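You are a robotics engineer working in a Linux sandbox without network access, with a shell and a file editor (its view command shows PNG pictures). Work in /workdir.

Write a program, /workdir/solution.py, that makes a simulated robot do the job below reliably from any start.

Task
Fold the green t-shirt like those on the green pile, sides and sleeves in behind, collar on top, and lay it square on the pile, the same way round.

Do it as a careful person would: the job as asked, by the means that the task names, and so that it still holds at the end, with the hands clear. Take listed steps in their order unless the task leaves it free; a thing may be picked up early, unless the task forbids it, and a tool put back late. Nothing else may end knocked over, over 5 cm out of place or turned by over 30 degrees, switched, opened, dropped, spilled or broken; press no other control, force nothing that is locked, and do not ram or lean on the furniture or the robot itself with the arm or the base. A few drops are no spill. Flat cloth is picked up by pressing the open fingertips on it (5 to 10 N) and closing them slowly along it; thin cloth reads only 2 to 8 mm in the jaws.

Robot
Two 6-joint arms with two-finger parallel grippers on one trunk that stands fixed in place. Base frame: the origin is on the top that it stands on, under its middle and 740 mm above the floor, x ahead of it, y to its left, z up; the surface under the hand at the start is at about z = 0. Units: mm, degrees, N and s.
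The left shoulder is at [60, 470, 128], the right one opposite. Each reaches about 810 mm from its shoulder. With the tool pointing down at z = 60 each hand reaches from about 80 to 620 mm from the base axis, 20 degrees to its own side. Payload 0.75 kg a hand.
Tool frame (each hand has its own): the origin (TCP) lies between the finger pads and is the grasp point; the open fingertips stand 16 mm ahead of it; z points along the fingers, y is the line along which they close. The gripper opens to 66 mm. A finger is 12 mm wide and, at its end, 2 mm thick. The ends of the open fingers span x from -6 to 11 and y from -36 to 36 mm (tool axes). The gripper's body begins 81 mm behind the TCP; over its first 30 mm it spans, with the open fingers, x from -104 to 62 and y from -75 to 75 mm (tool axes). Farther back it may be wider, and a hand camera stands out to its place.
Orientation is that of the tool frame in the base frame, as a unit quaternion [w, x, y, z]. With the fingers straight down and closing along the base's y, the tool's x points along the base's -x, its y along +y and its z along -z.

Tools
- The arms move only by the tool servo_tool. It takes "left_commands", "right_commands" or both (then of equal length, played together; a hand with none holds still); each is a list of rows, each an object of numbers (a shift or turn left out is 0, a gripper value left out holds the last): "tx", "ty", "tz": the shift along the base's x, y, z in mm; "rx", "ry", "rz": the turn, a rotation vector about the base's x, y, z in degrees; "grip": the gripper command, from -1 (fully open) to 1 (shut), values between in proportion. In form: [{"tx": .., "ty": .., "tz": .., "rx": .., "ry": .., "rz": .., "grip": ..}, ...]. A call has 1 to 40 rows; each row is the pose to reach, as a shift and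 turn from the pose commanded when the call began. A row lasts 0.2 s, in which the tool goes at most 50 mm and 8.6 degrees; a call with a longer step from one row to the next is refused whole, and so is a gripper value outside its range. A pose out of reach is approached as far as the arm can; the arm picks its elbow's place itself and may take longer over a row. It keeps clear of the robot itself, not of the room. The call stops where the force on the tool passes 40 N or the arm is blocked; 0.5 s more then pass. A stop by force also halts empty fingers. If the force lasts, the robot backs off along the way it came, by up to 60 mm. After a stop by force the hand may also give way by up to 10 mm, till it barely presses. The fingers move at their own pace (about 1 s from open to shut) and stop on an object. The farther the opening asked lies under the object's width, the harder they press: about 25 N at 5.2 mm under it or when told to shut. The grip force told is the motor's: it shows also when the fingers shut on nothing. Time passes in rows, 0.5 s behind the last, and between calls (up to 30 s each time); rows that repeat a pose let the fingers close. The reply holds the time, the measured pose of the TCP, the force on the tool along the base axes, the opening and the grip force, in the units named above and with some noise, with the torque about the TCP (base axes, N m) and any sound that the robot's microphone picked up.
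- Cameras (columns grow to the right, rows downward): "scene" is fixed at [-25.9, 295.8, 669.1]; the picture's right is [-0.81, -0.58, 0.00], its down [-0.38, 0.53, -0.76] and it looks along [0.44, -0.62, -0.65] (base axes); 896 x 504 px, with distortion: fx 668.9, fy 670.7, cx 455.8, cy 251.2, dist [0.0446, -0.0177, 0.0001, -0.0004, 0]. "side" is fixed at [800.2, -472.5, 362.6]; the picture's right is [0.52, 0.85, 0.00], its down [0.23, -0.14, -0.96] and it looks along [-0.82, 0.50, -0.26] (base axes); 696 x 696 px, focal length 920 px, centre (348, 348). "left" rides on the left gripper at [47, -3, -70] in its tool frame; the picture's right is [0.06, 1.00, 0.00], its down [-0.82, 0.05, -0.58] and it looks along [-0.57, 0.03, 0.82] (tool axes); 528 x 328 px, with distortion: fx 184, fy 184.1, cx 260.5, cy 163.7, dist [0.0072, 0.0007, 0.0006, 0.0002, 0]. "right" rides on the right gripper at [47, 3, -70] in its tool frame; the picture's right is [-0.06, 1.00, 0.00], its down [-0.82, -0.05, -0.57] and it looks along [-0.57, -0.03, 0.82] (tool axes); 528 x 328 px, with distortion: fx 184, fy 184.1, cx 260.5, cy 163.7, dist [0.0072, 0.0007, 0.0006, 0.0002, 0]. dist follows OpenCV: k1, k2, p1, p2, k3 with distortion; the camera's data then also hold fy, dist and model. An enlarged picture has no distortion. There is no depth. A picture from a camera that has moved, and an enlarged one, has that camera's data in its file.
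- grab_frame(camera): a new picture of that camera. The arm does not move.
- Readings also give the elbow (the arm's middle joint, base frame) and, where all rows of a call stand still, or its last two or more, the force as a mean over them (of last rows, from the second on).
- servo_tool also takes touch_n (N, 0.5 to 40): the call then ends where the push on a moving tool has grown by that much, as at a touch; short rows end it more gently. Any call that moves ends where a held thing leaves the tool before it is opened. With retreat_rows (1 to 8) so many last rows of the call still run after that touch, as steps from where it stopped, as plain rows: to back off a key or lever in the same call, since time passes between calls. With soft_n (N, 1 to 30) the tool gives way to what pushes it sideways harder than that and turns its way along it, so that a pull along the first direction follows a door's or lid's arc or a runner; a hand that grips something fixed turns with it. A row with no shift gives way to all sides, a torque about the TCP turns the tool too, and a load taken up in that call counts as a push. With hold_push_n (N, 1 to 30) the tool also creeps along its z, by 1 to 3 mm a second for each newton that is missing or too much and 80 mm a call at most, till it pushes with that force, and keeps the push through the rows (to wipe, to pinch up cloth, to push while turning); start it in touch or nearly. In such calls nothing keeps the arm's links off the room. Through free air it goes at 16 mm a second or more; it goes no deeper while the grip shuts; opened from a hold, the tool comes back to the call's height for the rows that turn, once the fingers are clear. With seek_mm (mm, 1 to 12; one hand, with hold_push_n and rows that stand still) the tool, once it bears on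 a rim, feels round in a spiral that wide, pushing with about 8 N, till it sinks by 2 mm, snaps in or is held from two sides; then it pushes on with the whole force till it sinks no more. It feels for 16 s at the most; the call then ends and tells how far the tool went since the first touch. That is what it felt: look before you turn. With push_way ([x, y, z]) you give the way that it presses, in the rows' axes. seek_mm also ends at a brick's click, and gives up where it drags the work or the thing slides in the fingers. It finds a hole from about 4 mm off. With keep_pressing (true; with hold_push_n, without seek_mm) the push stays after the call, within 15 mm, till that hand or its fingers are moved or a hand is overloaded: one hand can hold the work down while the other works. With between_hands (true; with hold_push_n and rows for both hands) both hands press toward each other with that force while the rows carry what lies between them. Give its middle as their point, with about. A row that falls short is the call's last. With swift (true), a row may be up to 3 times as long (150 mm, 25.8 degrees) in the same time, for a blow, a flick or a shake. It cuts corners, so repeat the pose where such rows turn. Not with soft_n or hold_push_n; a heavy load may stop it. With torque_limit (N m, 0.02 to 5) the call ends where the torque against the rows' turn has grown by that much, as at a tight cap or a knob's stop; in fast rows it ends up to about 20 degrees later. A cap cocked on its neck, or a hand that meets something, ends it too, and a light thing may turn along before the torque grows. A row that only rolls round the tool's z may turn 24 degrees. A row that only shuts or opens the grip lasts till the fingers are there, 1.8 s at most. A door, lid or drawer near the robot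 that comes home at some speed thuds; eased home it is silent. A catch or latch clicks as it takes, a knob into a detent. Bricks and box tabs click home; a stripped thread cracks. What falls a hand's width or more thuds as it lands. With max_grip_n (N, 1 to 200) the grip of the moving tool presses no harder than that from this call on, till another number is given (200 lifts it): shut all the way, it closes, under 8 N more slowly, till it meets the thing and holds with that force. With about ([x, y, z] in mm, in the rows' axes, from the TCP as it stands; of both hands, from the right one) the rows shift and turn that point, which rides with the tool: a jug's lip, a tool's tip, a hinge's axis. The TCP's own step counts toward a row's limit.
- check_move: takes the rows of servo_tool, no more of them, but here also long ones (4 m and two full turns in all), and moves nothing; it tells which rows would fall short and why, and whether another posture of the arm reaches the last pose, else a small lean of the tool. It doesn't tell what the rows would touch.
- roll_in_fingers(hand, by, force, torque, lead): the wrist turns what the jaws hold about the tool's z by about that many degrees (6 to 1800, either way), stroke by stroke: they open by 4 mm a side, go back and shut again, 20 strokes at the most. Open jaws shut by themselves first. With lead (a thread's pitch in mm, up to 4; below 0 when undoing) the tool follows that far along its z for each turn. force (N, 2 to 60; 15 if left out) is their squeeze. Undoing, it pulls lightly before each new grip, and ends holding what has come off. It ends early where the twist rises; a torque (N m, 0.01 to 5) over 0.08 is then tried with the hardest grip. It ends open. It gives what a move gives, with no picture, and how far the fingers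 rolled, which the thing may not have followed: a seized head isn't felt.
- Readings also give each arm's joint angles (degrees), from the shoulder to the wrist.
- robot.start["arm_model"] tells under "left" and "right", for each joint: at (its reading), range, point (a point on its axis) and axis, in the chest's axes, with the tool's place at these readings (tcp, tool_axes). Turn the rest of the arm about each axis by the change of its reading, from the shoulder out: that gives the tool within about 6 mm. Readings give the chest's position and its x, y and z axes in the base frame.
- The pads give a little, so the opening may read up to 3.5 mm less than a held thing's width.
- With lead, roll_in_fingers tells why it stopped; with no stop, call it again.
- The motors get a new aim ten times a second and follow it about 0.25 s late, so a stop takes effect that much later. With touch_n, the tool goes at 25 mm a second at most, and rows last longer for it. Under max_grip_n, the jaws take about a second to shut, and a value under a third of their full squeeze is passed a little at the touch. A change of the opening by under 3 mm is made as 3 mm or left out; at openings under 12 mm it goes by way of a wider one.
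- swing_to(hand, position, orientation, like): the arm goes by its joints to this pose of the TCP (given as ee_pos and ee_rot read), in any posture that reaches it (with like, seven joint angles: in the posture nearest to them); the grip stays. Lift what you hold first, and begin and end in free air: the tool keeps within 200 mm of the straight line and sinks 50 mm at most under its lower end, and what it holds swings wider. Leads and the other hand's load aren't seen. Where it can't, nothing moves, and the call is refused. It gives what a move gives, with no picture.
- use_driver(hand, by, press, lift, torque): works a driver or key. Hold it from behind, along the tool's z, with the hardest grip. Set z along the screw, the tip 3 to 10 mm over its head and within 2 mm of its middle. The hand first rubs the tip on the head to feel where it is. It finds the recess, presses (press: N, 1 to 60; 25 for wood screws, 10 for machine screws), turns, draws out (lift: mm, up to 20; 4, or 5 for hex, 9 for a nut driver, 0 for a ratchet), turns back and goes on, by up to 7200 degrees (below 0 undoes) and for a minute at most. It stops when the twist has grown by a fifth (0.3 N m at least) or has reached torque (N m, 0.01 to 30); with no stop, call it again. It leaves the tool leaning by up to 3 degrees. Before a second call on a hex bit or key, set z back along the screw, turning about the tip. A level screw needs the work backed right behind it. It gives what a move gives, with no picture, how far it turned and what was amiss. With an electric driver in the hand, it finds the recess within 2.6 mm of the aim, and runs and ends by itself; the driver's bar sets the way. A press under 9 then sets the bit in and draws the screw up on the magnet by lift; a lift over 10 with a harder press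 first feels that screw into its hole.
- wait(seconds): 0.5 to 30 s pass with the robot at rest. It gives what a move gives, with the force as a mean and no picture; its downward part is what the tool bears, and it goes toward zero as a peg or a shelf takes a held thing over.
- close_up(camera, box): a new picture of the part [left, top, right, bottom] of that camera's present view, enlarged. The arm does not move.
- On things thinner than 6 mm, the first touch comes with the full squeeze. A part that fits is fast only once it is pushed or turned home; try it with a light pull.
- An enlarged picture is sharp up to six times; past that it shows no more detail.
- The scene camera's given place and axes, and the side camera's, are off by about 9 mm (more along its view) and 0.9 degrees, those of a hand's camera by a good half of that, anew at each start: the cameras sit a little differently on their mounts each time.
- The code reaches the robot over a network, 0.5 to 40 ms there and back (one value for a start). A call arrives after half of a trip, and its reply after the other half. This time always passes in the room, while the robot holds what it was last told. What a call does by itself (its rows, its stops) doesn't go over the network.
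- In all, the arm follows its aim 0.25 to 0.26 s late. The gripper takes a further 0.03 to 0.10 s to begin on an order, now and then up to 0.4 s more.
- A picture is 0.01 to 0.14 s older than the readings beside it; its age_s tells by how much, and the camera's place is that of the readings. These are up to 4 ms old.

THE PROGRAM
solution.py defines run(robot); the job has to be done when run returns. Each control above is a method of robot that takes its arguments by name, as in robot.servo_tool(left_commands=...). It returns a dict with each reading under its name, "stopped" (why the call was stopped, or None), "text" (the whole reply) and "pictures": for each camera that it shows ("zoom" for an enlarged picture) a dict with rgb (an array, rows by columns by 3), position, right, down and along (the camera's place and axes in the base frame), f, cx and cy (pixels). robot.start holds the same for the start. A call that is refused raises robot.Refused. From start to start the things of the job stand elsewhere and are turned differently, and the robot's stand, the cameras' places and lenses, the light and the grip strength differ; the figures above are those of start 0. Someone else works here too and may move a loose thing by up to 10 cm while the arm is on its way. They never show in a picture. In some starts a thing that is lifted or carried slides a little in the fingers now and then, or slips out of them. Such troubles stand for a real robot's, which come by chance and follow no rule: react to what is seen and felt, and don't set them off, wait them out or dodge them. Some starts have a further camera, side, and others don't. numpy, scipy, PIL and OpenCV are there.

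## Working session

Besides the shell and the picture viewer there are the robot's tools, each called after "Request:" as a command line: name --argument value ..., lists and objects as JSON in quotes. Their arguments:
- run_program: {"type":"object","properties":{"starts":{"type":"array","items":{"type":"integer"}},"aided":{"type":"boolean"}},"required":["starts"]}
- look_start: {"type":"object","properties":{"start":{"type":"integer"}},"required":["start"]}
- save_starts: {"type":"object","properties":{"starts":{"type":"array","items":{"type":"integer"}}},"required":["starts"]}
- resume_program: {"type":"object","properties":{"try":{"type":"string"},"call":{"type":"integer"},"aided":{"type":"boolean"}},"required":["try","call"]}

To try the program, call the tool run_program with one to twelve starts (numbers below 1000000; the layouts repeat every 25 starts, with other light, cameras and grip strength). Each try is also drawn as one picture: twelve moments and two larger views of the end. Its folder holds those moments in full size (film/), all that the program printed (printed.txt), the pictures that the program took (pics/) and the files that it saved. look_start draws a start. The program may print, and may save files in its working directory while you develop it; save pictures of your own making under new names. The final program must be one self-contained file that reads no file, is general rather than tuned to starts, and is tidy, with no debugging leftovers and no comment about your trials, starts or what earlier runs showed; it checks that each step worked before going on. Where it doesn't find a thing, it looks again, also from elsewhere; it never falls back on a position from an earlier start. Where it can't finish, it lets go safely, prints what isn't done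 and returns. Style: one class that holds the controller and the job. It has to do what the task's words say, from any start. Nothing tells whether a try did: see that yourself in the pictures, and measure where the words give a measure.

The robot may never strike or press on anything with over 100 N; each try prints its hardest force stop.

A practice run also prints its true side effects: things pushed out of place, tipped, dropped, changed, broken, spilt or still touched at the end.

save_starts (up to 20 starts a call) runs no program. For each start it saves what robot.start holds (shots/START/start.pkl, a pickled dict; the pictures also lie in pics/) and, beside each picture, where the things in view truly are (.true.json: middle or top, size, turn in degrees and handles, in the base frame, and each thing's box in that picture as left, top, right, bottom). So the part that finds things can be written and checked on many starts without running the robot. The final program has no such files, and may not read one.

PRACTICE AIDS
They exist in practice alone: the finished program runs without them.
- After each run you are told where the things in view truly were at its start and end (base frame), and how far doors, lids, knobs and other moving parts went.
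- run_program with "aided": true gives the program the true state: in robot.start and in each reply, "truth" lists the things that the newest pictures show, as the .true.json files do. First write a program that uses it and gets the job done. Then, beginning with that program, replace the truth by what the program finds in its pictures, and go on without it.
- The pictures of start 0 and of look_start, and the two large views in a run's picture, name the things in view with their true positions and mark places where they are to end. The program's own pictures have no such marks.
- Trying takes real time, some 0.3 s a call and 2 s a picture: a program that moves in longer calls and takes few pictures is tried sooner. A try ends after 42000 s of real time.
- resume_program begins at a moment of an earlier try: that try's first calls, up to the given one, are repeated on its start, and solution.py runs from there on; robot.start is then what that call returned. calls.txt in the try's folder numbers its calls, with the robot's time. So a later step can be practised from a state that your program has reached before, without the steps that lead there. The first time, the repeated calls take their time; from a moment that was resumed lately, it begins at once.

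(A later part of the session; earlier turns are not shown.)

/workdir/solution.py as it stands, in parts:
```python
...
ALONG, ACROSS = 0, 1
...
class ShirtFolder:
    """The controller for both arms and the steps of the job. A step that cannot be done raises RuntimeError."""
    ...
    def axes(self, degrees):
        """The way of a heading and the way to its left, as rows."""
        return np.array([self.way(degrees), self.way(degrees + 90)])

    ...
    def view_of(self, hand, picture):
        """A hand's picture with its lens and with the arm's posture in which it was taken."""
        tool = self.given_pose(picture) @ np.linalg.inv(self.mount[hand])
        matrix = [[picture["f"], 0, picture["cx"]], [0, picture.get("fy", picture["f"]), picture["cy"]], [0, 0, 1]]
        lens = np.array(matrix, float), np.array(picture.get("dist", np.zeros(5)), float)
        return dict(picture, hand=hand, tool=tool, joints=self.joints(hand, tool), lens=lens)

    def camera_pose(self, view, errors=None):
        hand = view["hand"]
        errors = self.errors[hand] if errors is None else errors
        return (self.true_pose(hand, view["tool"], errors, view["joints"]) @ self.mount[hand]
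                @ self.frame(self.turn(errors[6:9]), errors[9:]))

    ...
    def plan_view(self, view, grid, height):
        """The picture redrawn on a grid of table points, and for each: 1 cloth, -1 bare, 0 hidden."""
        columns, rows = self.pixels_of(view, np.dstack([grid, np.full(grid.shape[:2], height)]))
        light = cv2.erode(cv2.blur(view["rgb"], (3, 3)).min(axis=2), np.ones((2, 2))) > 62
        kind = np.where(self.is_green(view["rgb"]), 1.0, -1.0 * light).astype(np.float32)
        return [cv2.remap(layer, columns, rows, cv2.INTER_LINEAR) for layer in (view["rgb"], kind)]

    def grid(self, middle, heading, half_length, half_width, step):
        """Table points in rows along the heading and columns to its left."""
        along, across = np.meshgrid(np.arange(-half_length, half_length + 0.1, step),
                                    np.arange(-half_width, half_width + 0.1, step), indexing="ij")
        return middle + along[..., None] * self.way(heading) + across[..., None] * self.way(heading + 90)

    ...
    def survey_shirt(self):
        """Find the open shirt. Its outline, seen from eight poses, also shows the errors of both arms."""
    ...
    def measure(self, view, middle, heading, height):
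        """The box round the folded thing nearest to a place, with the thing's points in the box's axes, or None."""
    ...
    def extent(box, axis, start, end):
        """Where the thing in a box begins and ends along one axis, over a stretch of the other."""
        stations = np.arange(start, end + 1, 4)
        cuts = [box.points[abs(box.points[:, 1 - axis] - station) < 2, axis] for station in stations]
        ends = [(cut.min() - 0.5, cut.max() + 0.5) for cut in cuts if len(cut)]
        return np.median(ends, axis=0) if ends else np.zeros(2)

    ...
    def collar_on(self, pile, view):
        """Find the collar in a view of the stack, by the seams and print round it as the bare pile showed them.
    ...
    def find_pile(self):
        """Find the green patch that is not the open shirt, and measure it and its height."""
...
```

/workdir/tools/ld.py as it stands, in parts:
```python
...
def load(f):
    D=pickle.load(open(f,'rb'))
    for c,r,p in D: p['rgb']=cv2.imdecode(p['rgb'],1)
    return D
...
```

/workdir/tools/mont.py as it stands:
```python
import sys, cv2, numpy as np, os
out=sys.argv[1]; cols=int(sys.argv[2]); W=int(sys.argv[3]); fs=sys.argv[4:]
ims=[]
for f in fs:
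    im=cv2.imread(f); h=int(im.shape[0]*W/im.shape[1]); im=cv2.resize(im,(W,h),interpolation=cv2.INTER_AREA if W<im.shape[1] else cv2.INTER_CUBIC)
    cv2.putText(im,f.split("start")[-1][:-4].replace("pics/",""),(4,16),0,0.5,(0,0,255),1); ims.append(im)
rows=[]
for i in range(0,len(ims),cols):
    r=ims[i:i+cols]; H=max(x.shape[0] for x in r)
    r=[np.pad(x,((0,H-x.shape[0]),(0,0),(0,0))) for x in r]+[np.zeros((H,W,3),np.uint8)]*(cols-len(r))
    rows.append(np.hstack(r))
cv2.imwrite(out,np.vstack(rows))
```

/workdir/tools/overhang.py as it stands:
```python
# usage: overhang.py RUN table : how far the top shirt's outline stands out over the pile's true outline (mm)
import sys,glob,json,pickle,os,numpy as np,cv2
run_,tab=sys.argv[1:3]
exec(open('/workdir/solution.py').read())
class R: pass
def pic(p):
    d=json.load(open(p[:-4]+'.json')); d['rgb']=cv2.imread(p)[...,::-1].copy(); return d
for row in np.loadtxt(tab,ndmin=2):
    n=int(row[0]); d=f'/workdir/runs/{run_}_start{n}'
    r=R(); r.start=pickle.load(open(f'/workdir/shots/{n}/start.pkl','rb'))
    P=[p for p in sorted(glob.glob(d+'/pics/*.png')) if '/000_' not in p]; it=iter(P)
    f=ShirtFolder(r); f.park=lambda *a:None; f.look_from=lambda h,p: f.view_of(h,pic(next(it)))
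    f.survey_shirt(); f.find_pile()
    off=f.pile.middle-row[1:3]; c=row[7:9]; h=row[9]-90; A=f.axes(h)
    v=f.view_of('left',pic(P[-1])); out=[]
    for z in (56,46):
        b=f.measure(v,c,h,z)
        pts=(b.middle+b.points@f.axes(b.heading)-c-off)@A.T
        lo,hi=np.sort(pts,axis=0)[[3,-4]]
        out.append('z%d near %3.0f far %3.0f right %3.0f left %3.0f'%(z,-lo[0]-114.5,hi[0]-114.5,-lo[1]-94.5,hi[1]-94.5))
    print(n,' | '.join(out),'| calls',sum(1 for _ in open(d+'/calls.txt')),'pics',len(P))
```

Request:
run_program --starts '[285,286,287,288,289,290,291,292,293,294,295,296]'

```text
start 285: the program ran to its end; ended at 248 s after 153 calls; force stops 0; side effects: none; picture: runs/074_start285/film.png
truly, at the start (base frame, mm): green t-shirt middle [279.0, -100.0, 2.0], its own corners (two of the hem, then the upper outer ends) [[510.0, 67.0, 2.0], [510.0, -266.0, 2.0], [164.0, -352.0, 3.0], [164.0, 152.0, 3.0]], the middle of its top edge [76.0, -100.0, 2.0], 100% lying open; folded green t-shirt middle [384.0, 286.0, 31.0], turned 98.0 degrees; folded green t-shirt middle [382.0, 289.0, 10.0], turned 96.0 degrees
truly, at the end (base frame, mm): green t-shirt middle [394.0, 293.0, 53.0], its own corners (two of the hem, then the upper outer ends) [[304.0, 251.0, 49.0], [300.0, 294.0, 49.0], [366.0, 234.0, 51.0], [371.0, 325.0, 54.0]], the middle of its top edge [284.0, 275.0, 44.0], 27% lying open; folded green t-shirt middle [386.0, 295.0, 31.0], turned 97.0 degrees; folded green t-shirt middle [382.0, 292.0, 10.0], turned 95.0 degrees
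The shirt lies folded on the pile.

start 286: the program ran to its end; ended at 256 s after 164 calls; force stops 0; side effects: none; picture: runs/074_start286/film.png
truly, at the start (base frame, mm): green t-shirt middle [279.0, -100.0, 2.0], its own corners (two of the hem, then the upper outer ends) [[510.0, 67.0, 2.0], [510.0, -266.0, 2.0], [164.0, -352.0, 3.0], [164.0, 152.0, 3.0]], the middle of its top edge [76.0, -100.0, 2.0], 100% lying open; folded green t-shirt middle [305.0, 344.0, 31.0], turned 92.0 degrees; folded green t-shirt middle [306.0, 352.0, 10.0], turned 90.0 degrees
truly, at the end (base frame, mm): green t-shirt middle [314.0, 347.0, 53.0], its own corners (two of the hem, then the upper outer ends) [[212.0, 309.0, 43.0], [215.0, 382.0, 45.0], [284.0, 303.0, 55.0], [310.0, 344.0, 55.0]], the middle of its top edge [202.0, 334.0, 43.0], 28% lying open; folded green t-shirt middle [304.0, 346.0, 31.0], turned 90.0 degrees; folded green t-shirt middle [302.0, 348.0, 10.0], turned 89.0 degrees
The shirt lies folded on the pile.

start 287: the program ran to its end; ended at 234 s after 156 calls; force stops 0; side effects: none; picture: runs/074_start287/film.png
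truly, at the start (base frame, mm): green t-shirt middle [279.0, -100.0, 2.0], its own corners (two of the hem, then the upper outer ends) [[510.0, 67.0, 2.0], [511.0, -266.0, 2.0], [164.0, -352.0, 3.0], [164.0, 153.0, 3.0]], the middle of its top edge [76.0, -100.0, 2.0], 100% lying open; folded green t-shirt middle [388.0, 244.0, 31.0], turned 103.0 degrees; folded green t-shirt middle [386.0, 246.0, 10.0], turned 100.0 degrees
truly, at the end (base frame, mm): green t-shirt middle [402.0, 256.0, 53.0], its own corners (two of the hem, then the upper outer ends) [[313.0, 191.0, 45.0], [300.0, 268.0, 45.0], [386.0, 208.0, 47.0], [407.0, 276.0, 50.0]], the middle of its top edge [299.0, 240.0, 43.0], 28% lying open; folded green t-shirt middle [392.0, 246.0, 31.0], turned 101.0 degrees; folded green t-shirt middle [390.0, 243.0, 10.0], turned 100.0 degrees
The shirt lies folded on the pile.

start 288: the program ran to its end; ended at 242 s after 156 calls; force stops 0; side effects: none; picture: runs/074_start288/film.png
truly, at the start (base frame, mm): green t-shirt middle [279.0, -100.0, 2.0], its own corners (two of the hem, then the upper outer ends) [[510.0, 67.0, 2.0], [510.0, -266.0, 2.0], [164.0, -352.0, 3.0], [164.0, 152.0, 3.0]], the middle of its top edge [76.0, -100.0, 2.0], 100% lying open; folded green t-shirt middle [296.0, 381.0, 31.0], turned 72.0 degrees; folded green t-shirt middle [301.0, 388.0, 10.0], turned 70.0 degrees
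truly, at the end (base frame, mm): green t-shirt middle [301.0, 377.0, 55.0], its own corners (two of the hem, then the upper outer ends) [[213.0, 380.0, 50.0], [224.0, 424.0, 47.0], [263.0, 342.0, 52.0], [279.0, 387.0, 50.0]], the middle of its top edge [199.0, 413.0, 44.0], 26% lying open; folded green t-shirt middle [296.0, 376.0, 31.0], turned 70.0 degrees; folded green t-shirt middle [297.0, 377.0, 10.0], turned 70.0 degrees
The shirt lies folded on the pile.

start 289: the program ran to its end; ended at 251 s after 164 calls; force stops 0; side effects: none; picture: runs/074_start289/film.png
truly, at the start (base frame, mm): green t-shirt middle [279.0, -100.0, 2.0], its own corners (two of the hem, then the upper outer ends) [[510.0, 67.0, 2.0], [510.0, -266.0, 2.0], [164.0, -352.0, 3.0], [164.0, 152.0, 3.0]], the middle of its top edge [76.0, -100.0, 2.0], 100% lying open; folded green t-shirt middle [314.0, 266.0, 31.0], turned 88.0 degrees; folded green t-shirt middle [316.0, 277.0, 10.0], turned 85.0 degrees
truly, at the end (base frame, mm): green t-shirt middle [324.0, 265.0, 52.0], its own corners (two of the hem, then the upper outer ends) [[224.0, 205.0, 46.0], [226.0, 328.0, 45.0], [305.0, 230.0, 47.0], [321.0, 291.0, 51.0]], the middle of its top edge [211.0, 267.0, 43.0], 30% lying open; folded green t-shirt middle [313.0, 269.0, 10.0], turned 85.0 degrees
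The shirt lies folded on the pile.

start 290: the program ran to its end; ended at 240 s after 156 calls; force stops 0; side effects: none; picture: runs/074_start290/film.png
truly, at the start (base frame, mm): green t-shirt middle [279.0, -100.0, 2.0], its own corners (two of the hem, then the upper outer ends) [[510.0, 67.0, 2.0], [511.0, -266.0, 2.0], [164.0, -352.0, 3.0], [164.0, 153.0, 3.0]], the middle of its top edge [76.0, -100.0, 2.0], 100% lying open; folded green t-shirt middle [287.0, 329.0, 31.0], turned 74.0 degrees; folded green t-shirt middle [292.0, 337.0, 10.0], turned 72.0 degrees
truly, at the end (base frame, mm): green t-shirt middle [298.0, 318.0, 54.0], its own corners (two of the hem, then the upper outer ends) [[204.0, 323.0, 49.0], [226.0, 363.0, 49.0], [250.0, 279.0, 53.0], [285.0, 377.0, 59.0]], the middle of its top edge [194.0, 347.0, 43.0], 26% lying open; folded green t-shirt middle [288.0, 325.0, 31.0], turned 72.0 degrees; folded green t-shirt middle [289.0, 325.0, 10.0], turned 71.0 degrees
The shirt lies folded on the pile.

start 291: the program ran to its end; ended at 247 s after 156 calls; force stops 0; side effects: none; picture: runs/074_start291/film.png
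truly, at the start (base frame, mm): green t-shirt middle [279.0, -100.0, 2.0], its own corners (two of the hem, then the upper outer ends) [[510.0, 67.0, 2.0], [510.0, -266.0, 2.0], [164.0, -352.0, 3.0], [164.0, 152.0, 3.0]], the middle of its top edge [76.0, -100.0, 2.0], 100% lying open; folded green t-shirt middle [376.0, 331.0, 31.0], turned 108.0 degrees; folded green t-shirt middle [374.0, 336.0, 10.0], turned 106.0 degrees
truly, at the end (base frame, mm): green t-shirt middle [383.0, 340.0, 53.0], its own corners (two of the hem, then the upper outer ends) [[298.0, 285.0, 52.0], [274.0, 334.0, 50.0], [382.0, 288.0, 52.0], [390.0, 357.0, 50.0]], the middle of its top edge [283.0, 300.0, 48.0], 27% lying open; folded green t-shirt middle [374.0, 332.0, 31.0], turned 107.0 degrees; folded green t-shirt middle [371.0, 331.0, 10.0], turned 105.0 degrees
The shirt lies folded on the pile.

start 292: the program ran to its end; ended at 251 s after 164 calls; force stops 0; side effects: none; picture: runs/074_start292/film.png
truly, at the start (base frame, mm): green t-shirt middle [279.0, -100.0, 2.0], its own corners (two of the hem, then the upper outer ends) [[510.0, 67.0, 2.0], [510.0, -266.0, 2.0], [164.0, -352.0, 3.0], [164.0, 152.0, 3.0]], the middle of its top edge [76.0, -100.0, 2.0], 100% lying open; folded green t-shirt middle [360.0, 307.0, 31.0], turned 96.0 degrees; folded green t-shirt middle [358.0, 311.0, 10.0], turned 93.0 degrees
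truly, at the end (base frame, mm): green t-shirt middle [370.0, 316.0, 52.0], its own corners (two of the hem, then the upper outer ends) [[268.0, 263.0, 47.0], [272.0, 364.0, 49.0], [342.0, 270.0, 49.0], [360.0, 361.0, 55.0]], the middle of its top edge [262.0, 323.0, 45.0], 28% lying open; folded green t-shirt middle [370.0, 311.0, 31.0], turned 93.0 degrees; folded green t-shirt middle [367.0, 310.0, 10.0], turned 93.0 degrees
The shirt lies folded on the pile.

start 293: the program ran to its end; ended at 255 s after 153 calls; force stops 0; side effects: none; picture: runs/074_start293/film.png
truly, at the start (base frame, mm): green t-shirt middle [279.0, -100.0, 2.0], its own corners (two of the hem, then the upper outer ends) [[510.0, 67.0, 2.0], [510.0, -266.0, 2.0], [164.0, -352.0, 3.0], [164.0, 152.0, 3.0]], the middle of its top edge [76.0, -100.0, 2.0], 100% lying open; folded green t-shirt middle [400.0, 289.0, 31.0], turned 96.0 degrees; folded green t-shirt middle [398.0, 293.0, 10.0], turned 94.0 degrees
truly, at the end (base frame, mm): green t-shirt middle [409.0, 291.0, 54.0], its own corners (two of the hem, then the upper outer ends) [[312.0, 259.0, 46.0], [309.0, 331.0, 43.0], [380.0, 233.0, 53.0], [385.0, 352.0, 60.0]], the middle of its top edge [308.0, 278.0, 45.0], 25% lying open; folded green t-shirt middle [404.0, 292.0, 31.0], turned 95.0 degrees; folded green t-shirt middle [401.0, 290.0, 10.0], turned 94.0 degrees
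The shirt lies folded on the pile.

start 294: the program ran to its end; ended at 247 s after 156 calls; force stops 0; side effects: none; picture: runs/074_start294/film.png
truly, at the start (base frame, mm): green t-shirt middle [279.0, -100.0, 2.0], its own corners (two of the hem, then the upper outer ends) [[510.0, 67.0, 2.0], [510.0, -266.0, 2.0], [164.0, -352.0, 3.0], [164.0, 152.0, 3.0]], the middle of its top edge [76.0, -100.0, 2.0], 100% lying open; folded green t-shirt middle [350.0, 352.0, 31.0], turned 58.0 degrees; folded green t-shirt middle [357.0, 354.0, 10.0], turned 55.0 degrees
truly, at the end (base frame, mm): green t-shirt middle [351.0, 349.0, 53.0], its own corners (two of the hem, then the upper outer ends) [[248.0, 357.0, 51.0], [283.0, 441.0, 54.0], [309.0, 328.0, 48.0], [371.0, 379.0, 52.0]], the middle of its top edge [262.0, 410.0, 45.0], 29% lying open; folded green t-shirt middle [341.0, 351.0, 31.0], turned 57.0 degrees; folded green t-shirt middle [343.0, 348.0, 10.0], turned 56.0 degrees
The shirt lies folded on the pile.

start 295: the program ran to its end; ended at 239 s after 153 calls; force stops 0; side effects: none; picture: runs/074_start295/film.png
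truly, at the start (base frame, mm): green t-shirt middle [279.0, -100.0, 2.0], its own corners (two of the hem, then the upper outer ends) [[510.0, 67.0, 2.0], [510.0, -266.0, 2.0], [164.0, -352.0, 3.0], [164.0, 152.0, 3.0]], the middle of its top edge [76.0, -100.0, 2.0], 100% lying open; folded green t-shirt middle [320.0, 260.0, 31.0], turned 87.0 degrees; folded green t-shirt middle [322.0, 271.0, 10.0], turned 84.0 degrees
truly, at the end (base frame, mm): green t-shirt middle [330.0, 259.0, 53.0], its own corners (two of the hem, then the upper outer ends) [[231.0, 232.0, 43.0], [233.0, 298.0, 45.0], [300.0, 205.0, 51.0], [309.0, 322.0, 56.0]], the middle of its top edge [221.0, 269.0, 43.0], 27% lying open; folded green t-shirt middle [321.0, 261.0, 31.0], turned 86.0 degrees; folded green t-shirt middle [320.0, 267.0, 10.0], turned 84.0 degrees
The shirt lies folded on the pile.

start 296: the program ran to its end; ended at 239 s after 153 calls; force stops 0; side effects: none; picture: runs/074_start296/film.png
truly, at the start (base frame, mm): green t-shirt middle [279.0, -100.0, 2.0], its own corners (two of the hem, then the upper outer ends) [[510.0, 67.0, 2.0], [511.0, -266.0, 2.0], [164.0, -352.0, 3.0], [164.0, 153.0, 3.0]], the middle of its top edge [76.0, -100.0, 2.0], 100% lying open; folded green t-shirt middle [261.0, 280.0, 31.0], turned 80.0 degrees; folded green t-shirt middle [264.0, 293.0, 10.0], turned 77.0 degrees
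truly, at the end (base frame, mm): green t-shirt middle [271.0, 274.0, 53.0], its own corners (two of the hem, then the upper outer ends) [[174.0, 259.0, 48.0], [175.0, 319.0, 52.0], [237.0, 236.0, 50.0], [267.0, 327.0, 55.0]], the middle of its top edge [171.0, 295.0, 45.0], 27% lying open; folded green t-shirt middle [268.0, 281.0, 31.0], turned 78.0 degrees; folded green t-shirt middle [268.0, 284.0, 10.0], turned 76.0 degrees
The shirt lies folded on the pile.
```

Request:
save_starts --starts '[285,286,287,288,289,290,291,292,293,294,295,296]'

```text
shots/285: start.pkl, pics/000_scene.true.json, pics/000_right.true.json, pics/000_left.true.json, pics/000_side.true.json
shots/286: start.pkl, pics/000_scene.true.json, pics/000_right.true.json, pics/000_left.true.json, pics/000_side.true.json
shots/287: start.pkl, pics/000_scene.true.json, pics/000_right.true.json, pics/000_left.true.json, pics/000_side.true.json
shots/288: start.pkl, pics/000_scene.true.json, pics/000_right.true.json, pics/000_left.true.json, pics/000_side.true.json
shots/289: start.pkl, pics/000_scene.true.json, pics/000_right.true.json, pics/000_left.true.json, pics/000_side.true.json
shots/290: start.pkl, pics/000_scene.true.json, pics/000_right.true.json, pics/000_left.true.json, pics/000_side.true.json
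shots/291: start.pkl, pics/000_scene.true.json, pics/000_right.true.json, pics/000_left.true.json, pics/000_side.true.json
shots/292: start.pkl, pics/000_scene.true.json, pics/000_right.true.json, pics/000_left.true.json, pics/000_side.true.json
shots/293: start.pkl, pics/000_scene.true.json, pics/000_right.true.json, pics/000_left.true.json, pics/000_side.true.json
shots/294: start.pkl, pics/000_scene.true.json, pics/000_right.true.json, pics/000_left.true.json, pics/000_side.true.json
shots/295: start.pkl, pics/000_scene.true.json, pics/000_right.true.json, pics/000_left.true.json, pics/000_side.true.json
shots/296: start.pkl, pics/000_scene.true.json, pics/000_right.true.json, pics/000_left.true.json, pics/000_side.true.json
```

```bash
cd /workdir && cp solution.py src/final_074.py && cat > view/t074.txt <<'EOF'
285 384 286 394 293 284 275 386 295 97
286 305 344 314 347 202 334 304 346 90
287 388 244 402 256 299 240 392 246 101
288 296 381 301 377 199 413 296 376 70
289 314 266 324 265 211 267 313 264 87
290 287 329 298 318 194 347 288 325 72
291 376 331 383 340 283 300 374 332 107
292 360 307 370 316 262 323 370 311 93
293 400 289 409 291 308 278 404 292 95
294 350 352 351 349 262 410 341 351 57
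295 320 260 330 259 221 269 321 261 86
296 261 280 271 274 171 295 268 281 78
EOF
ls runs | grep 074
```

```text
074_start285
074_start286
074_start287
074_start288
074_start289
074_start290
074_start291
074_start292
074_start293
074_start294
074_start295
074_start296
```

```bash
cd /workdir && export OMP_NUM_THREADS=1 OPENBLAS_NUM_THREADS=1; (python3 tools/overhang.py 074 view/t074.txt > /tmp/o074.txt 2>&1 &) ; python3 tools/judge.py 074 view/t074.txt && python3 tools/mont.py view/m074.jpg 4 400 view/j/start28[5-9].jpg view/j/start29[0-6].jpg; sleep 5; cat /tmp/o074.txt; python3 tools/widths.py 074
```

```text
285 stack 224x175 (pile 219x177) turn  0.0 | true mid   8  -3 neck -104  -7 | pile moved 9
286 stack 225x183 (pile 220x177) turn  1.0 | true mid  10   1 neck -102 -12 | pile moved 2
287 stack 215x196 (pile 223x179) turn -1.0 | true mid  12   8 neck  -92  12 | pile moved 4
288 stack 219x182 (pile 222x177) turn  2.0 | true mid   4   3 neck -104   2 | pile moved 5
289 stack 229x199 (pile 228x181) turn -0.5 | true mid  11   2 neck -102  -2 | pile moved 2
290 stack 219x182 (pile 224x179) turn  1.0 | true mid  12  -4 neck  -96  -8 | pile moved 4
291 stack 222x183 (pile 224x179) turn  1.5 | true mid  11   5 neck  -96  -4 | pile moved 2
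292 stack 222x192 (pile 226x179) turn -6.0 | true mid   0   5 neck -107  18 | pile moved 11
293 stack 215x181 (pile 224x181) turn -1.0 | true mid   5  -1 neck  -97  -6 | pile moved 5
294 stack 221x197 (pile 224x177) turn -3.5 | true mid   9   4 neck  -98   6 | pile moved 9
295 stack 226x181 (pile 223x177) turn  0.0 | true mid   9  -1 neck -100   1 | pile moved 1
296 stack 218x189 (pile 225x178) turn  0.0 | true mid   4  -6 neck  -98  -6 | pile moved 7
285 z56 near  -0 far  -9 right   1 left  -8 | z46 near  -0 far  -3 right   3 left  -4 | calls 153 pics 30
286 z56 near   3 far -10 right   1 left  -2 | z46 near   3 far  -4 right   5 left   0 | calls 164 pics 31
287 z56 near  -8 far -11 right  -5 left  14 | z46 near  -6 far  -5 right  -1 left  18 | calls 156 pics 31
288 z56 near   3 far -18 right  -2 left   1 | z46 near   3 far -12 right   2 left   5 | calls 156 pics 31
289 z56 near  -1 far  -6 right   2 left  13 | z46 near   1 far  -2 right   4 left  17 | calls 164 pics 31
290 z56 near  -5 far  -8 right   2 left  -7 | z46 near  -3 far  -2 right   4 left  -3 | calls 156 pics 31
291 z56 near  -5 far  -6 right  -2 left   3 | z46 near  -3 far   0 right  -0 left   7 | calls 156 pics 31
292 z56 near  10 far -15 right  -3 left  16 | z46 near  12 far  -7 right  -1 left  20 | calls 164 pics 31
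293 z56 near  -5 far -14 right  -3 left  -2 | z46 near  -3 far  -8 right  -1 left   0 | calls 153 pics 30
294 z56 near   0 far  -7 right   0 left  13 | z46 near   2 far  -3 right   2 left  17 | calls 156 pics 31
295 z56 near  -1 far  -8 right  -3 left  -2 | z46 near   1 far  -2 right  -1 left  -0 | calls 153 pics 30
296 z56 near  -1 far -14 right   6 left  -3 | z46 near  -1 far -10 right  10 left   1 | calls 153 pics 30
285 x 288 y-106 h -0.2 line 90.4 | right   -4   -8  -12  -14 | left    6    0    0    6 | packet 234x181 bbox 184
286 x 280 y-102 h  0.5 line 90.5 | right   -6   -6   -4   -2 | left   -4   -6   -4    4 | packet 225x180 bbox 185
287 x 280 y-100 h -0.2 line 91.5 | right    1   -3   -5   -3 | left    5    1    3    9 | packet 226x193 bbox 196
288 x 284 y-101 h -0.1 line 90.5 | right   -8  -12  -14  -14 | left    6    0   -2    2 | packet 227x178 bbox 184
289 x 287 y -97 h  0.3 line 92.5 | right    2   -0   -0    2 | left   -2   -2    0    8 | packet 230x195 bbox 199
290 x 287 y-102 h -0.5 line 91.5 | right   -1   -5  -11  -11 | left   -1   -5   -7   -1 | packet 225x179 bbox 183
291 x 287 y -98 h -0.1 line 91.7 | right   -1   -1   -3   -5 | left   -9  -11   -7   -1 | packet 227x180 bbox 182
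292 x 288 y-104 h -0.9 line 91.4 | right   -5   -7  -11  -11 | left    5    3    1    9 | packet 223x190 bbox 196
293 x 284 y-100 h -0.4 line 92.3 | right    0   -4  -10  -14 | left   -8  -10   -8    2 | packet 222x179 bbox 183
294 x 286 y-103 h -0.7 line 90.5 | right    4    2   -0    2 | left    2   -0    2    8 | packet 227x193 bbox 202
295 x 279 y-103 h  0.1 line 90.5 | right   -6   -8  -10   -6 | left   -0   -2   -4    2 | packet 228x182 bbox 186
296 x 283 y -98 h  0.2 line 91.1 | right   -5   -7   -7   -5 | left    5    1    3    7 | packet 227x189 bbox 192
mean [-2.4 -4.9 -7.2 -6.7  0.5 -2.5 -1.9  4.6] sd [3.6 3.7 4.5 5.7 5.2 4.3 3.9 3.6]
```

View /workdir/view/m074.jpg

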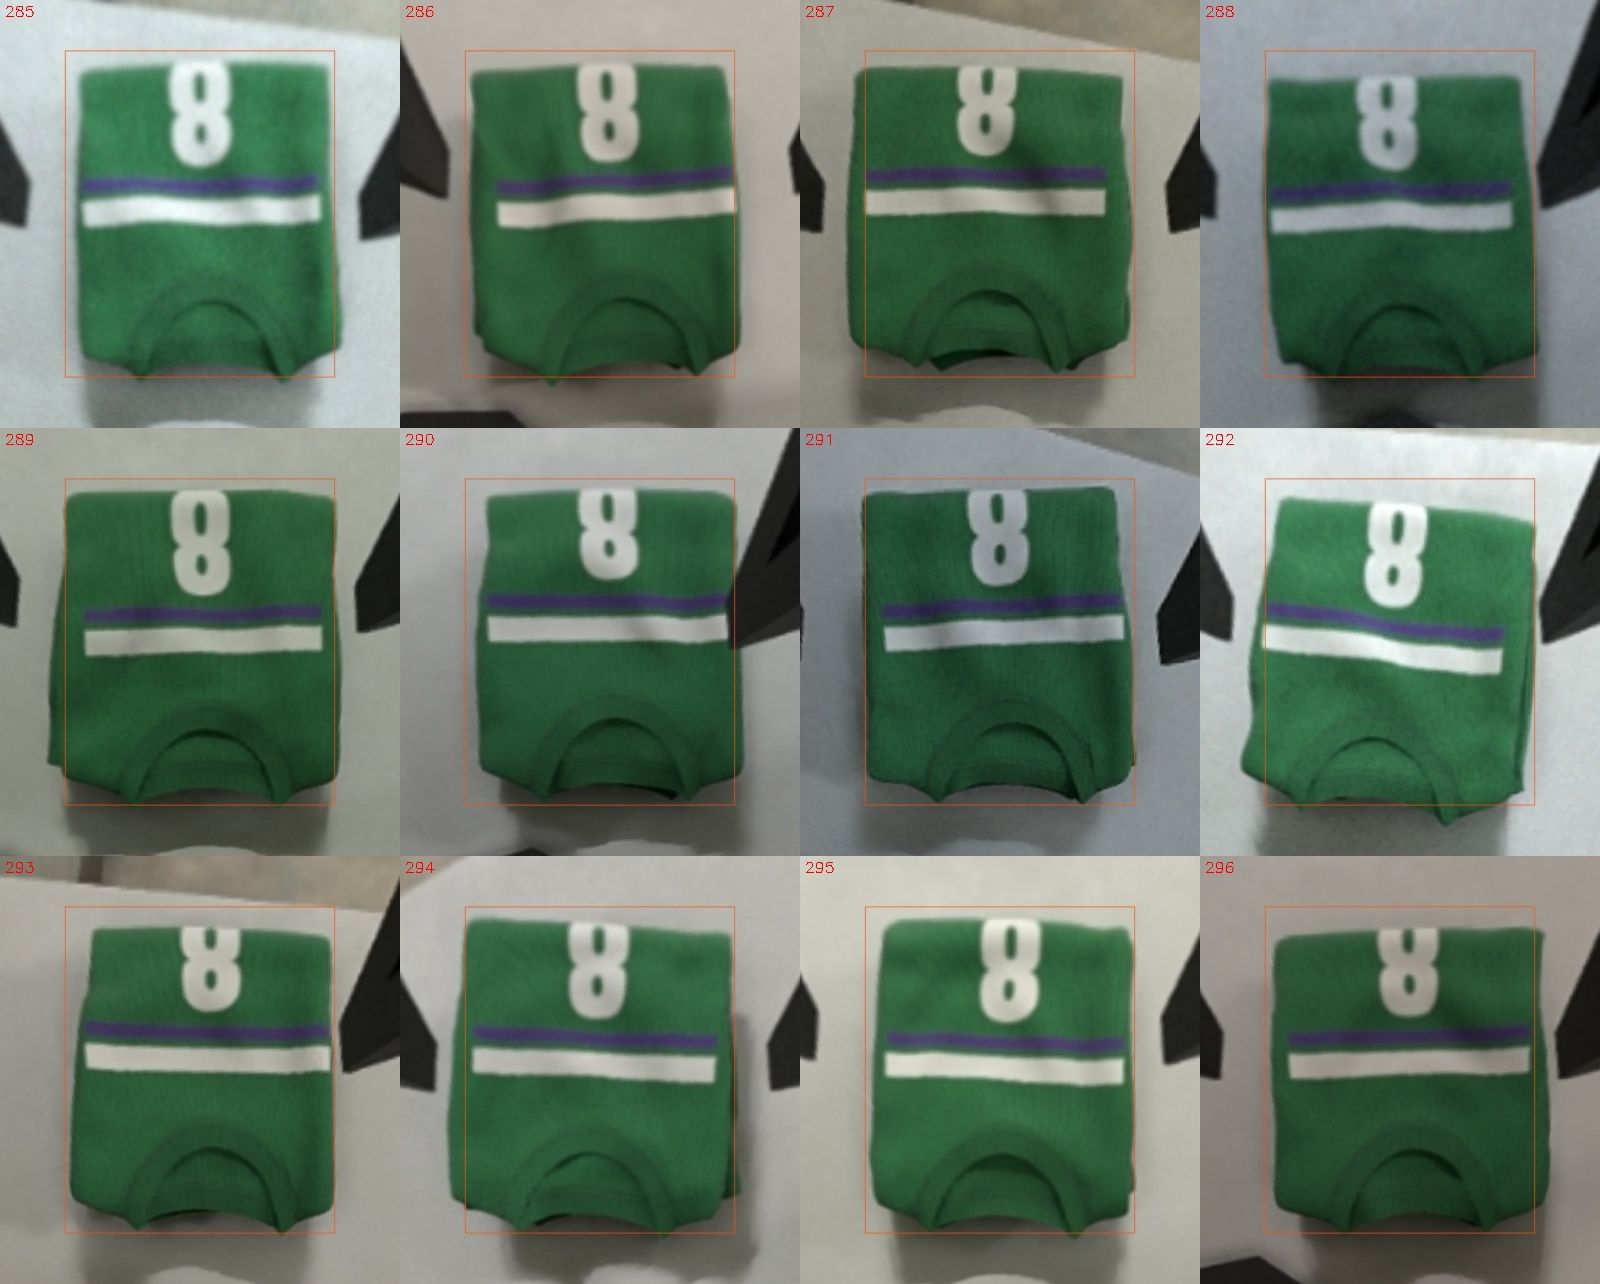

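```bash
cd /workdir && cat > tools/prepost.py <<'EOF'
# overhang of the laid shirt over the pile: after laying, after the strokes, after the slide back
import sys,glob,json,pickle,os,numpy as np,cv2
from multiprocessing import Pool
exec(open('/workdir/solution.py').read())
class R: pass
def pic(p):
    d=json.load(open(p[:-4]+'.json')); d['rgb']=cv2.imread(p)[...,::-1].copy(); return d
def one(a):
    run_,row=a; n=int(row[0]); d=f'/workdir/runs/{run_}_start{n}'
    r=R(); r.start=pickle.load(open(f'/workdir/shots/{n}/start.pkl','rb'))
    P=[p for p in sorted(glob.glob(d+'/pics/*.png')) if '/000_' not in p]; it=iter(P)
    f=ShirtFolder(r); f.park=lambda *a:None; f.look_from=lambda h,p: f.view_of(h,pic(next(it)))
    f.survey_shirt(); f.find_pile(); rest=list(it)[4:]
    V=[(p,f.view_of(p.split('_')[-1][:-4],pic(p))) for p in rest]
    V=[(p,v,f.camera_pose(v)) for p,v in V]; V=[x for x in V if x[2][2,3]>250]
    last_right=max(i for i,x in enumerate(V) if x[1]['hand']=='right')
    pk=f.measure(V[last_right][1],V[last_right][2][:2,3]+[90,0],0,12)
    p,v,c=[x for x in V[:last_right] if x[1]['hand']=='left'][-1]
    pile=f.measure(v,c[:2,3]+[90,0],5,f.top-10)
    def sides(v,c,h,z=52):
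        b=f.measure(v,c,h,z); pts=(b.middle+b.points@f.axes(b.heading)-c)@f.axes(h).T
        box=SimpleNamespace(points=pts)
        e=[f.extent(box,ACROSS,a,a+30) for a in (-85,-15,55)]
        return np.array([[-q[0]-94.5 for q in e],[q[1]-94.5 for q in e]])
    after=[x for x in V[last_right+1:]]
    pre=[x for x in after if abs(x[2][1,3]-c[1,3])<45]
    res=dict(n=n,packet=pk.width,bare=sides(v,pile.middle,pile.heading,f.top-10),laid=sides(pre[0][1],pile.middle,pile.heading),pre=sides(pre[-1][1],pile.middle,pile.heading),
        collar=[f.collar_on(pile,x[1])[0] for x in pre],pile=np.r_[pile.middle,pile.heading],top=f.top)
    off=f.pile.middle-row[1:3]; cc=row[7:9]; h=row[9]-90
    res['post']=sides(V[-1][1],cc+off,h); res['neck']=((row[5:7]-cc)@f.axes(h).T)[1]; res['off']=off
    g=lambda v,c,h,z: f.plan_view(v,f.grid(c,h+180,150,140,.5),z)[0].copy()
    ims=[g(V[last_right][1],pk.middle,pk.heading,12),g(pre[0][1],pile.middle,pile.heading,52),g(pre[-1][1],pile.middle,pile.heading,52),g(V[-1][1],cc+off,h,52)]
    for k,im in enumerate(ims):
        cv2.rectangle(im,(280-189,300-229),(280+189,300+229),(255,80,0),1); cv2.imwrite(f'/workdir/view/pp/start{n}_{k}.jpg',im[...,::-1])
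    return res
if __name__=='__main__':
    os.makedirs('/workdir/view/pp',exist_ok=True)
    jobs=[(r,row) for r in sys.argv[1:] for row in np.loadtxt(f'/workdir/view/t{r}.txt',ndmin=2)]
    with Pool(2) as p: res=p.map(one,jobs)
    pickle.dump(res,open('/workdir/view/pp.pkl','wb'))
    s=lambda a:'R'+''.join('%4.0f'%x for x in a[0])+' L'+''.join('%4.0f'%x for x in a[1])
    for r in res: print(r['n'],'pk%4.0f'%r['packet'],'| laid',s(r['laid']),'| pre',s(r['pre']),'| post',s(r['post']),'| collar',np.round(r['collar']).astype(int),'neck %.0f'%r['neck'])
    for k in ('bare','laid','pre','post'):
        a=np.array([r[k] for r in res]); print(k,'mean',s(a.mean(0)),'sd',s(a.std(0)))
EOF
OMP_NUM_THREADS=1 OPENBLAS_NUM_THREADS=1 python3 tools/prepost.py 070 072 074
```

```text
261 pk 192 | laid R  -1   2   0 L   6   8   0 | pre R  -1   2   0 L   6   8   0 | post R  -0   2   0 L   4   6  -1 | collar [1] neck 2
262 pk 183 | laid R   0  -4  -6 L   0   2  -6 | pre R   0  -4  -6 L   0   2  -6 | post R   0  -2  -4 L   0   0  -7 | collar [0] neck -3
263 pk 183 | laid R   4   0  -4 L   2   4  -3 | pre R   4   0  -4 L   2   4  -3 | post R   2  -0  -6 L   2   4  -2 | collar [1] neck -2
264 pk 192 | laid R  10   8   5 L   0   4  -4 | pre R  10   8   5 L   0   4  -4 | post R   6   4   2 L   0   4  -2 | collar [-5] neck 0
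265 pk 172 | laid R  -5  -2 -18 L  14  10  -9 | pre R  -5  -2 -18 L  14  10  -9 | post R  -5  -2  -6 L  14  11  -7 | collar [9] neck 14
266 pk 175 | laid R   2 -37  -4 L  -8 -10 -15 | pre R   2 -37  -4 L  -8 -10 -15 | post R   2  -0  -6 L -10  -8 -14 | collar [-8] neck -10
267 pk 187 | laid R   2   1  -3 L   6   8   4 | pre R   2   1  -3 L   6   8   4 | post R   0   0  -2 L   6   8   4 | collar [-1] neck 1
268 pk 195 | laid R  -6  -6 -16 L  22  20  22 | pre R   4  -2 -10 L  12  10  10 | post R  -0  -4 -13 L  12  12  14 | collar [22  4] neck 7
269 pk 186 | laid R   4   6   2 L   6   1  -9 | pre R   4   6   2 L   6   1  -9 | post R   4   4   1 L   4   2  -7 | collar [-1] neck -0
270 pk 187 | laid R  -2  -2  -6 L  10  10   1 | pre R  -2  -2  -6 L  10  10   1 | post R  -2  -2  -7 L  10  10   4 | collar [4] neck 4
271 pk 183 | laid R   4   0  -2 L   0   2  -6 | pre R   4   0  -2 L   0   2  -6 | post R   2  -2  -6 L   0   4  -4 | collar [-2] neck -1
272 pk 182 | laid R -10 -10  -3 L   5   0  -6 | pre R -10 -10  -3 L   5   0  -6 | post R  -8  -5  -4 L   2   0  -6 | collar [-2] neck -1
273 pk 193 | laid R   0   0  -4 L   6  10   6 | pre R   0   0  -4 L   6  10   6 | post R  -2   0  -4 L   6   9   4 | collar [2] neck 3
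274 pk 179 | laid R   4   0  -8 L  -7  -2  -4 | pre R   4   0  -8 L  -7  -2  -4 | post R   2   0  -8 L  -9 -24  -4 | collar [-7] neck -10
275 pk 187 | laid R -10 -12 -16 L  16  16  10 | pre R  -6  -9 -15 L  13  12   3 | post R  -6  -9 -14 L  12  12   3 | collar [21 -2] neck -0
276 pk 184 | laid R   6   6   8 L   1 -10 -14 | pre R   6   6   8 L   1 -10 -14 | post R   5   4   6 L   2 -10 -16 | collar [-12] neck -11
277 pk 195 | laid R -10  -6   2 L  34  25   5 | pre R  -4   0   4 L  20  12  -7 | post R  -3  -0   2 L  17  10  -5 | collar [37 21 10] neck 16
278 pk 188 | laid R   6  10   8 L  10   8  -8 | pre R   6  10   8 L  10   8  -8 | post R   2   6   5 L  14  10  -7 | collar [-2] neck 0
279 pk 186 | laid R   2   2   4 L   0  -2  -8 | pre R   2   2   4 L   0  -2  -8 | post R   2  -0  -0 L  -2   0  -4 | collar [-3] neck -6
280 pk 176 | laid R  -2  -6 -12 L  -2 -21  -1 | pre R  -2  -6 -12 L  -2 -21  -1 | post R  -2  -4 -12 L  -4 -19   1 | collar [1] neck -1
281 pk 179 | laid R  -2  -4  -4 L   2   0 -10 | pre R  -2  -4  -4 L   2   0 -10 | post R   2  -2  -4 L  -0  -0  -8 | collar [1] neck -4
282 pk 171 | laid R   2 -10  -8 L  -8  -8 -14 | pre R   2 -10  -8 L  -8  -8 -14 | post R   2  -2  -7 L -10  -8 -14 | collar [-10] neck -12
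283 pk 186 | laid R   8   8   2 L  -6  -2  -6 | pre R   8   8   2 L  -6  -2  -6 | post R   6   8   2 L  -6  -2  -6 | collar [-9] neck -11
284 pk 179 | laid R   8   6   0 L -10  -6 -14 | pre R   2   2   0 L -10  -2 -12 | post R   3   4  -4 L -12  -2 -10 | collar [-20 -10] neck -12
285 pk 181 | laid R   4  -2  -8 L  -8-176 -10 | pre R   4  -2  -8 L  -8-176 -10 | post R   2  -4  -6 L  -8-113  -8 | collar [-8] neck -7
286 pk 180 | laid R   8   4  -2 L  -6  -2  -4 | pre R  -2 -32  -4 L   2   2  -4 | post R   2   2  -4 L  -4   0  -4 | collar [-23 -11] neck -12
287 pk 193 | laid R  -4  -4 -10 L  14  16  10 | pre R  -4  -4 -10 L  14  16  10 | post R  -5  -4 -10 L  15  16  12 | collar [10] neck 12
288 pk 178 | laid R   0  -5 -13 L  -2 -36   2 | pre R   0  -5 -13 L  -2 -36   2 | post R  -1  -4 -11 L  -2-171   0 | collar [0] neck 2
289 pk 195 | laid R  22  20  18 L   0  -2 -12 | pre R  14  16  17 L   4   0 -12 | post R   2   3  -1 L  14  12   4 | collar [-25 -14] neck -2
290 pk 179 | laid R   6   4  -6 L  -8  -6 -12 | pre R   6   4  -6 L  -8  -6 -12 | post R   4   1  -2 L  -6  -4 -14 | collar [-11] neck -8
291 pk 180 | laid R  -2  -4 -14 L   0   4   4 | pre R  -2  -4 -14 L   0   4   4 | post R  -2  -4 -14 L   2   4   4 | collar [-1] neck -4
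292 pk 190 | laid R -10  -2  -2 L  26  16  -3 | pre R  -2   4   2 L   9   6  -8 | post R  -7  -2  -2 L  17  12  -4 | collar [28 11] neck 18
293 pk 179 | laid R  -2 -12  -2 L   0  -4 -14 | pre R  -2 -12  -2 L   0  -4 -14 | post R  -2  -3  -4 L   0  -4 -14 | collar [-6] neck -6
294 pk 193 | laid R   4  -2  -4 L  12  12   4 | pre R   4  -2  -4 L  12  12   4 | post R   2   0  -4 L  14  12   4 | collar [7] neck 6
295 pk 182 | laid R  -2  -2  -2 L  -3  -4  -8 | pre R  -2  -2  -2 L  -3  -4  -8 | post R  -3  -4  -4 L  -2  -4  -7 | collar [-3] neck 1
296 pk 189 | laid R  11   6   2 L  -2  -2  -4 | pre R  11   6   2 L  -2  -2  -4 | post R   8   6   2 L  -4  -2  -4 | collar [-6] neck -6
bare mean R  -4  -7  -9 L  -4  -6  -9 sd R   1  12   1 L   1   1   1
laid mean R   1  -1  -4 L   3  -3  -4 sd R   7   9   7 L  10  31   8
pre mean R   1  -2  -3 L   3  -4  -5 sd R   5  10   7 L   7  31   7
post mean R   0  -0  -4 L   2  -6  -3 sd R   4   4   5 L   8  35   7
```

```bash
cd /workdir && cat tools/rbuild3.sh; cat tools/state2.py; ls exp | tail -8; cat exp/$(ls -t exp | head -1); sed -n 150,185p runs/074_start292/calls.txt | cut -c1-170
```

```text
cd /workdir; cat src/core.py src/job.py src/wrap.py exp/snap.py exp/states.py exp/res.py exp/res2.py exp/res3.py exp/$1.py > solution.py; python3 -c "compile(open('solution.py').read(),'s','exec')"
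# usage: state2.py RUN:START ... : controller states at the moment before the lay, for resumed practice tries
import sys,glob,json,pickle,numpy as np,cv2
from multiprocessing import Pool
exec(open('/workdir/src/final_045.py').read())
class R: pass
def pic(p):
    d=json.load(open(p[:-4]+'.json')); d['rgb']=cv2.imread(p)[...,::-1].copy(); return d
def one(arg):
    run_,n=arg.split(':'); n=int(n); d=f'/workdir/runs/{run_}_start{n}'
    r=R(); r.start=pickle.load(open(f'/workdir/shots/{n}/start.pkl','rb'))
    P=[p for p in sorted(glob.glob(d+'/pics/*.png')) if '/000_' not in p]; it=iter(P)
    G=[l.split() for l in open(d+'/calls.txt') if 'grab_frame' in l]; assert len(G)==len(P)
    f=ShirtFolder(r); f.park=lambda *a:None; f.look_from=lambda h,p: f.view_of(h,pic(next(it)))
    f.survey_shirt(); f.find_pile(); rest=list(it)
    V=[(p,f.view_of(h,pic(p))) for p in rest for h in HANDS if h in p]; V=[(p,v,f.camera_pose(v)[2,3]) for p,v in V]
    high=[(p,v,z) for p,v,z in V if z>250]
    last=max(i for i,(p,v,z) in enumerate(high) if 'right' in p)
    k=last-1; assert 'left' in high[k][0]
    j=k
    while 'left' in high[j-1][0]: j-=1
    box=lambda v,z: f.measure(v,f.camera_pose(v)[:2,3]+[90,0],0,z)
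    home,pile,pk=box(high[j][1],f.top-10),box(high[k][1],f.top-10),box(high[j-1][1],12)
    sv=[v for p,v,z in high if 'right' in p and z>355][-1]; strip=f.measure(sv,f.shirt[:2],f.shirt[2],7)
    neck=-strip.length/2; hem=f.extent(strip,ALONG,-16,16)[1]
    narrow=min(np.ptp(f.extent(strip,ACROSS,*s)) for s in((neck+40,neck+115),(hem-70,hem-15)))
    lite=lambda b: dict(heading=float(b.heading),height=float(b.height),middle=b.middle.tolist(),length=float(b.length),width=float(b.width))
    g=G[P.index(high[k][0])]
    print(arg,'call',g[0],'clock',g[1],'strip',round(strip.length),'narrow',narrow,'pile',pile.middle.round(),pile.heading,'side' in r.start['pictures'],file=sys.stderr)
    return n,dict(links={h:[np.array(x).tolist() for x in f.links[h]] for h in HANDS},mount={h:f.mount[h].tolist() for h in HANDS},errors={h:f.errors[h].tolist() for h in HANDS},top=float(f.top),own=lite(f.pile),home=lite(home),pile=lite(pile),packet=lite(pk),narrow=float(narrow),clock=float(g[1]),call=int(g[0]),cam=[float(x) for x in high[k][1]['position']])
if __name__=='__main__':
    with Pool(4) as p: print('STATES=',repr(dict(p.map(one,sys.argv[1:]))))
e8.py
e9.py
lib.py
res.py
res2.py
res3.py
snap.py
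states.py
def run(robot):
    s=Res3(robot); pile=s.at
    s.smooth(pile,-64,39,72)
    d={253:26,257:-26,249:-24,259:26}[s.N]
    s.smooth(pile,-66,52,56+np.array([d,-d])); s.tidy_collar(pile)
150 230.0 s wait
151 230.0 s grab_frame
152 232.9 s servo_tool
153 236.3 s servo_tool
154 237.4 s servo_tool
155 239.0 s servo_tool
156 239.9 s servo_tool
157 241.2 s servo_tool
158 242.5 s servo_tool
159 243.7 s servo_tool
160 245.0 s servo_tool
161 248.1 s servo_tool
162 249.2 s wait
163 249.2 s grab_frame
164 250.5 s servo_tool
```

```bash
cd /workdir && python3 tools/mont.py view/m3.jpg 8 240 view/pp/start{268,275,277,289,292,286,287,294}_*.jpg
```

```text
(no output)
```

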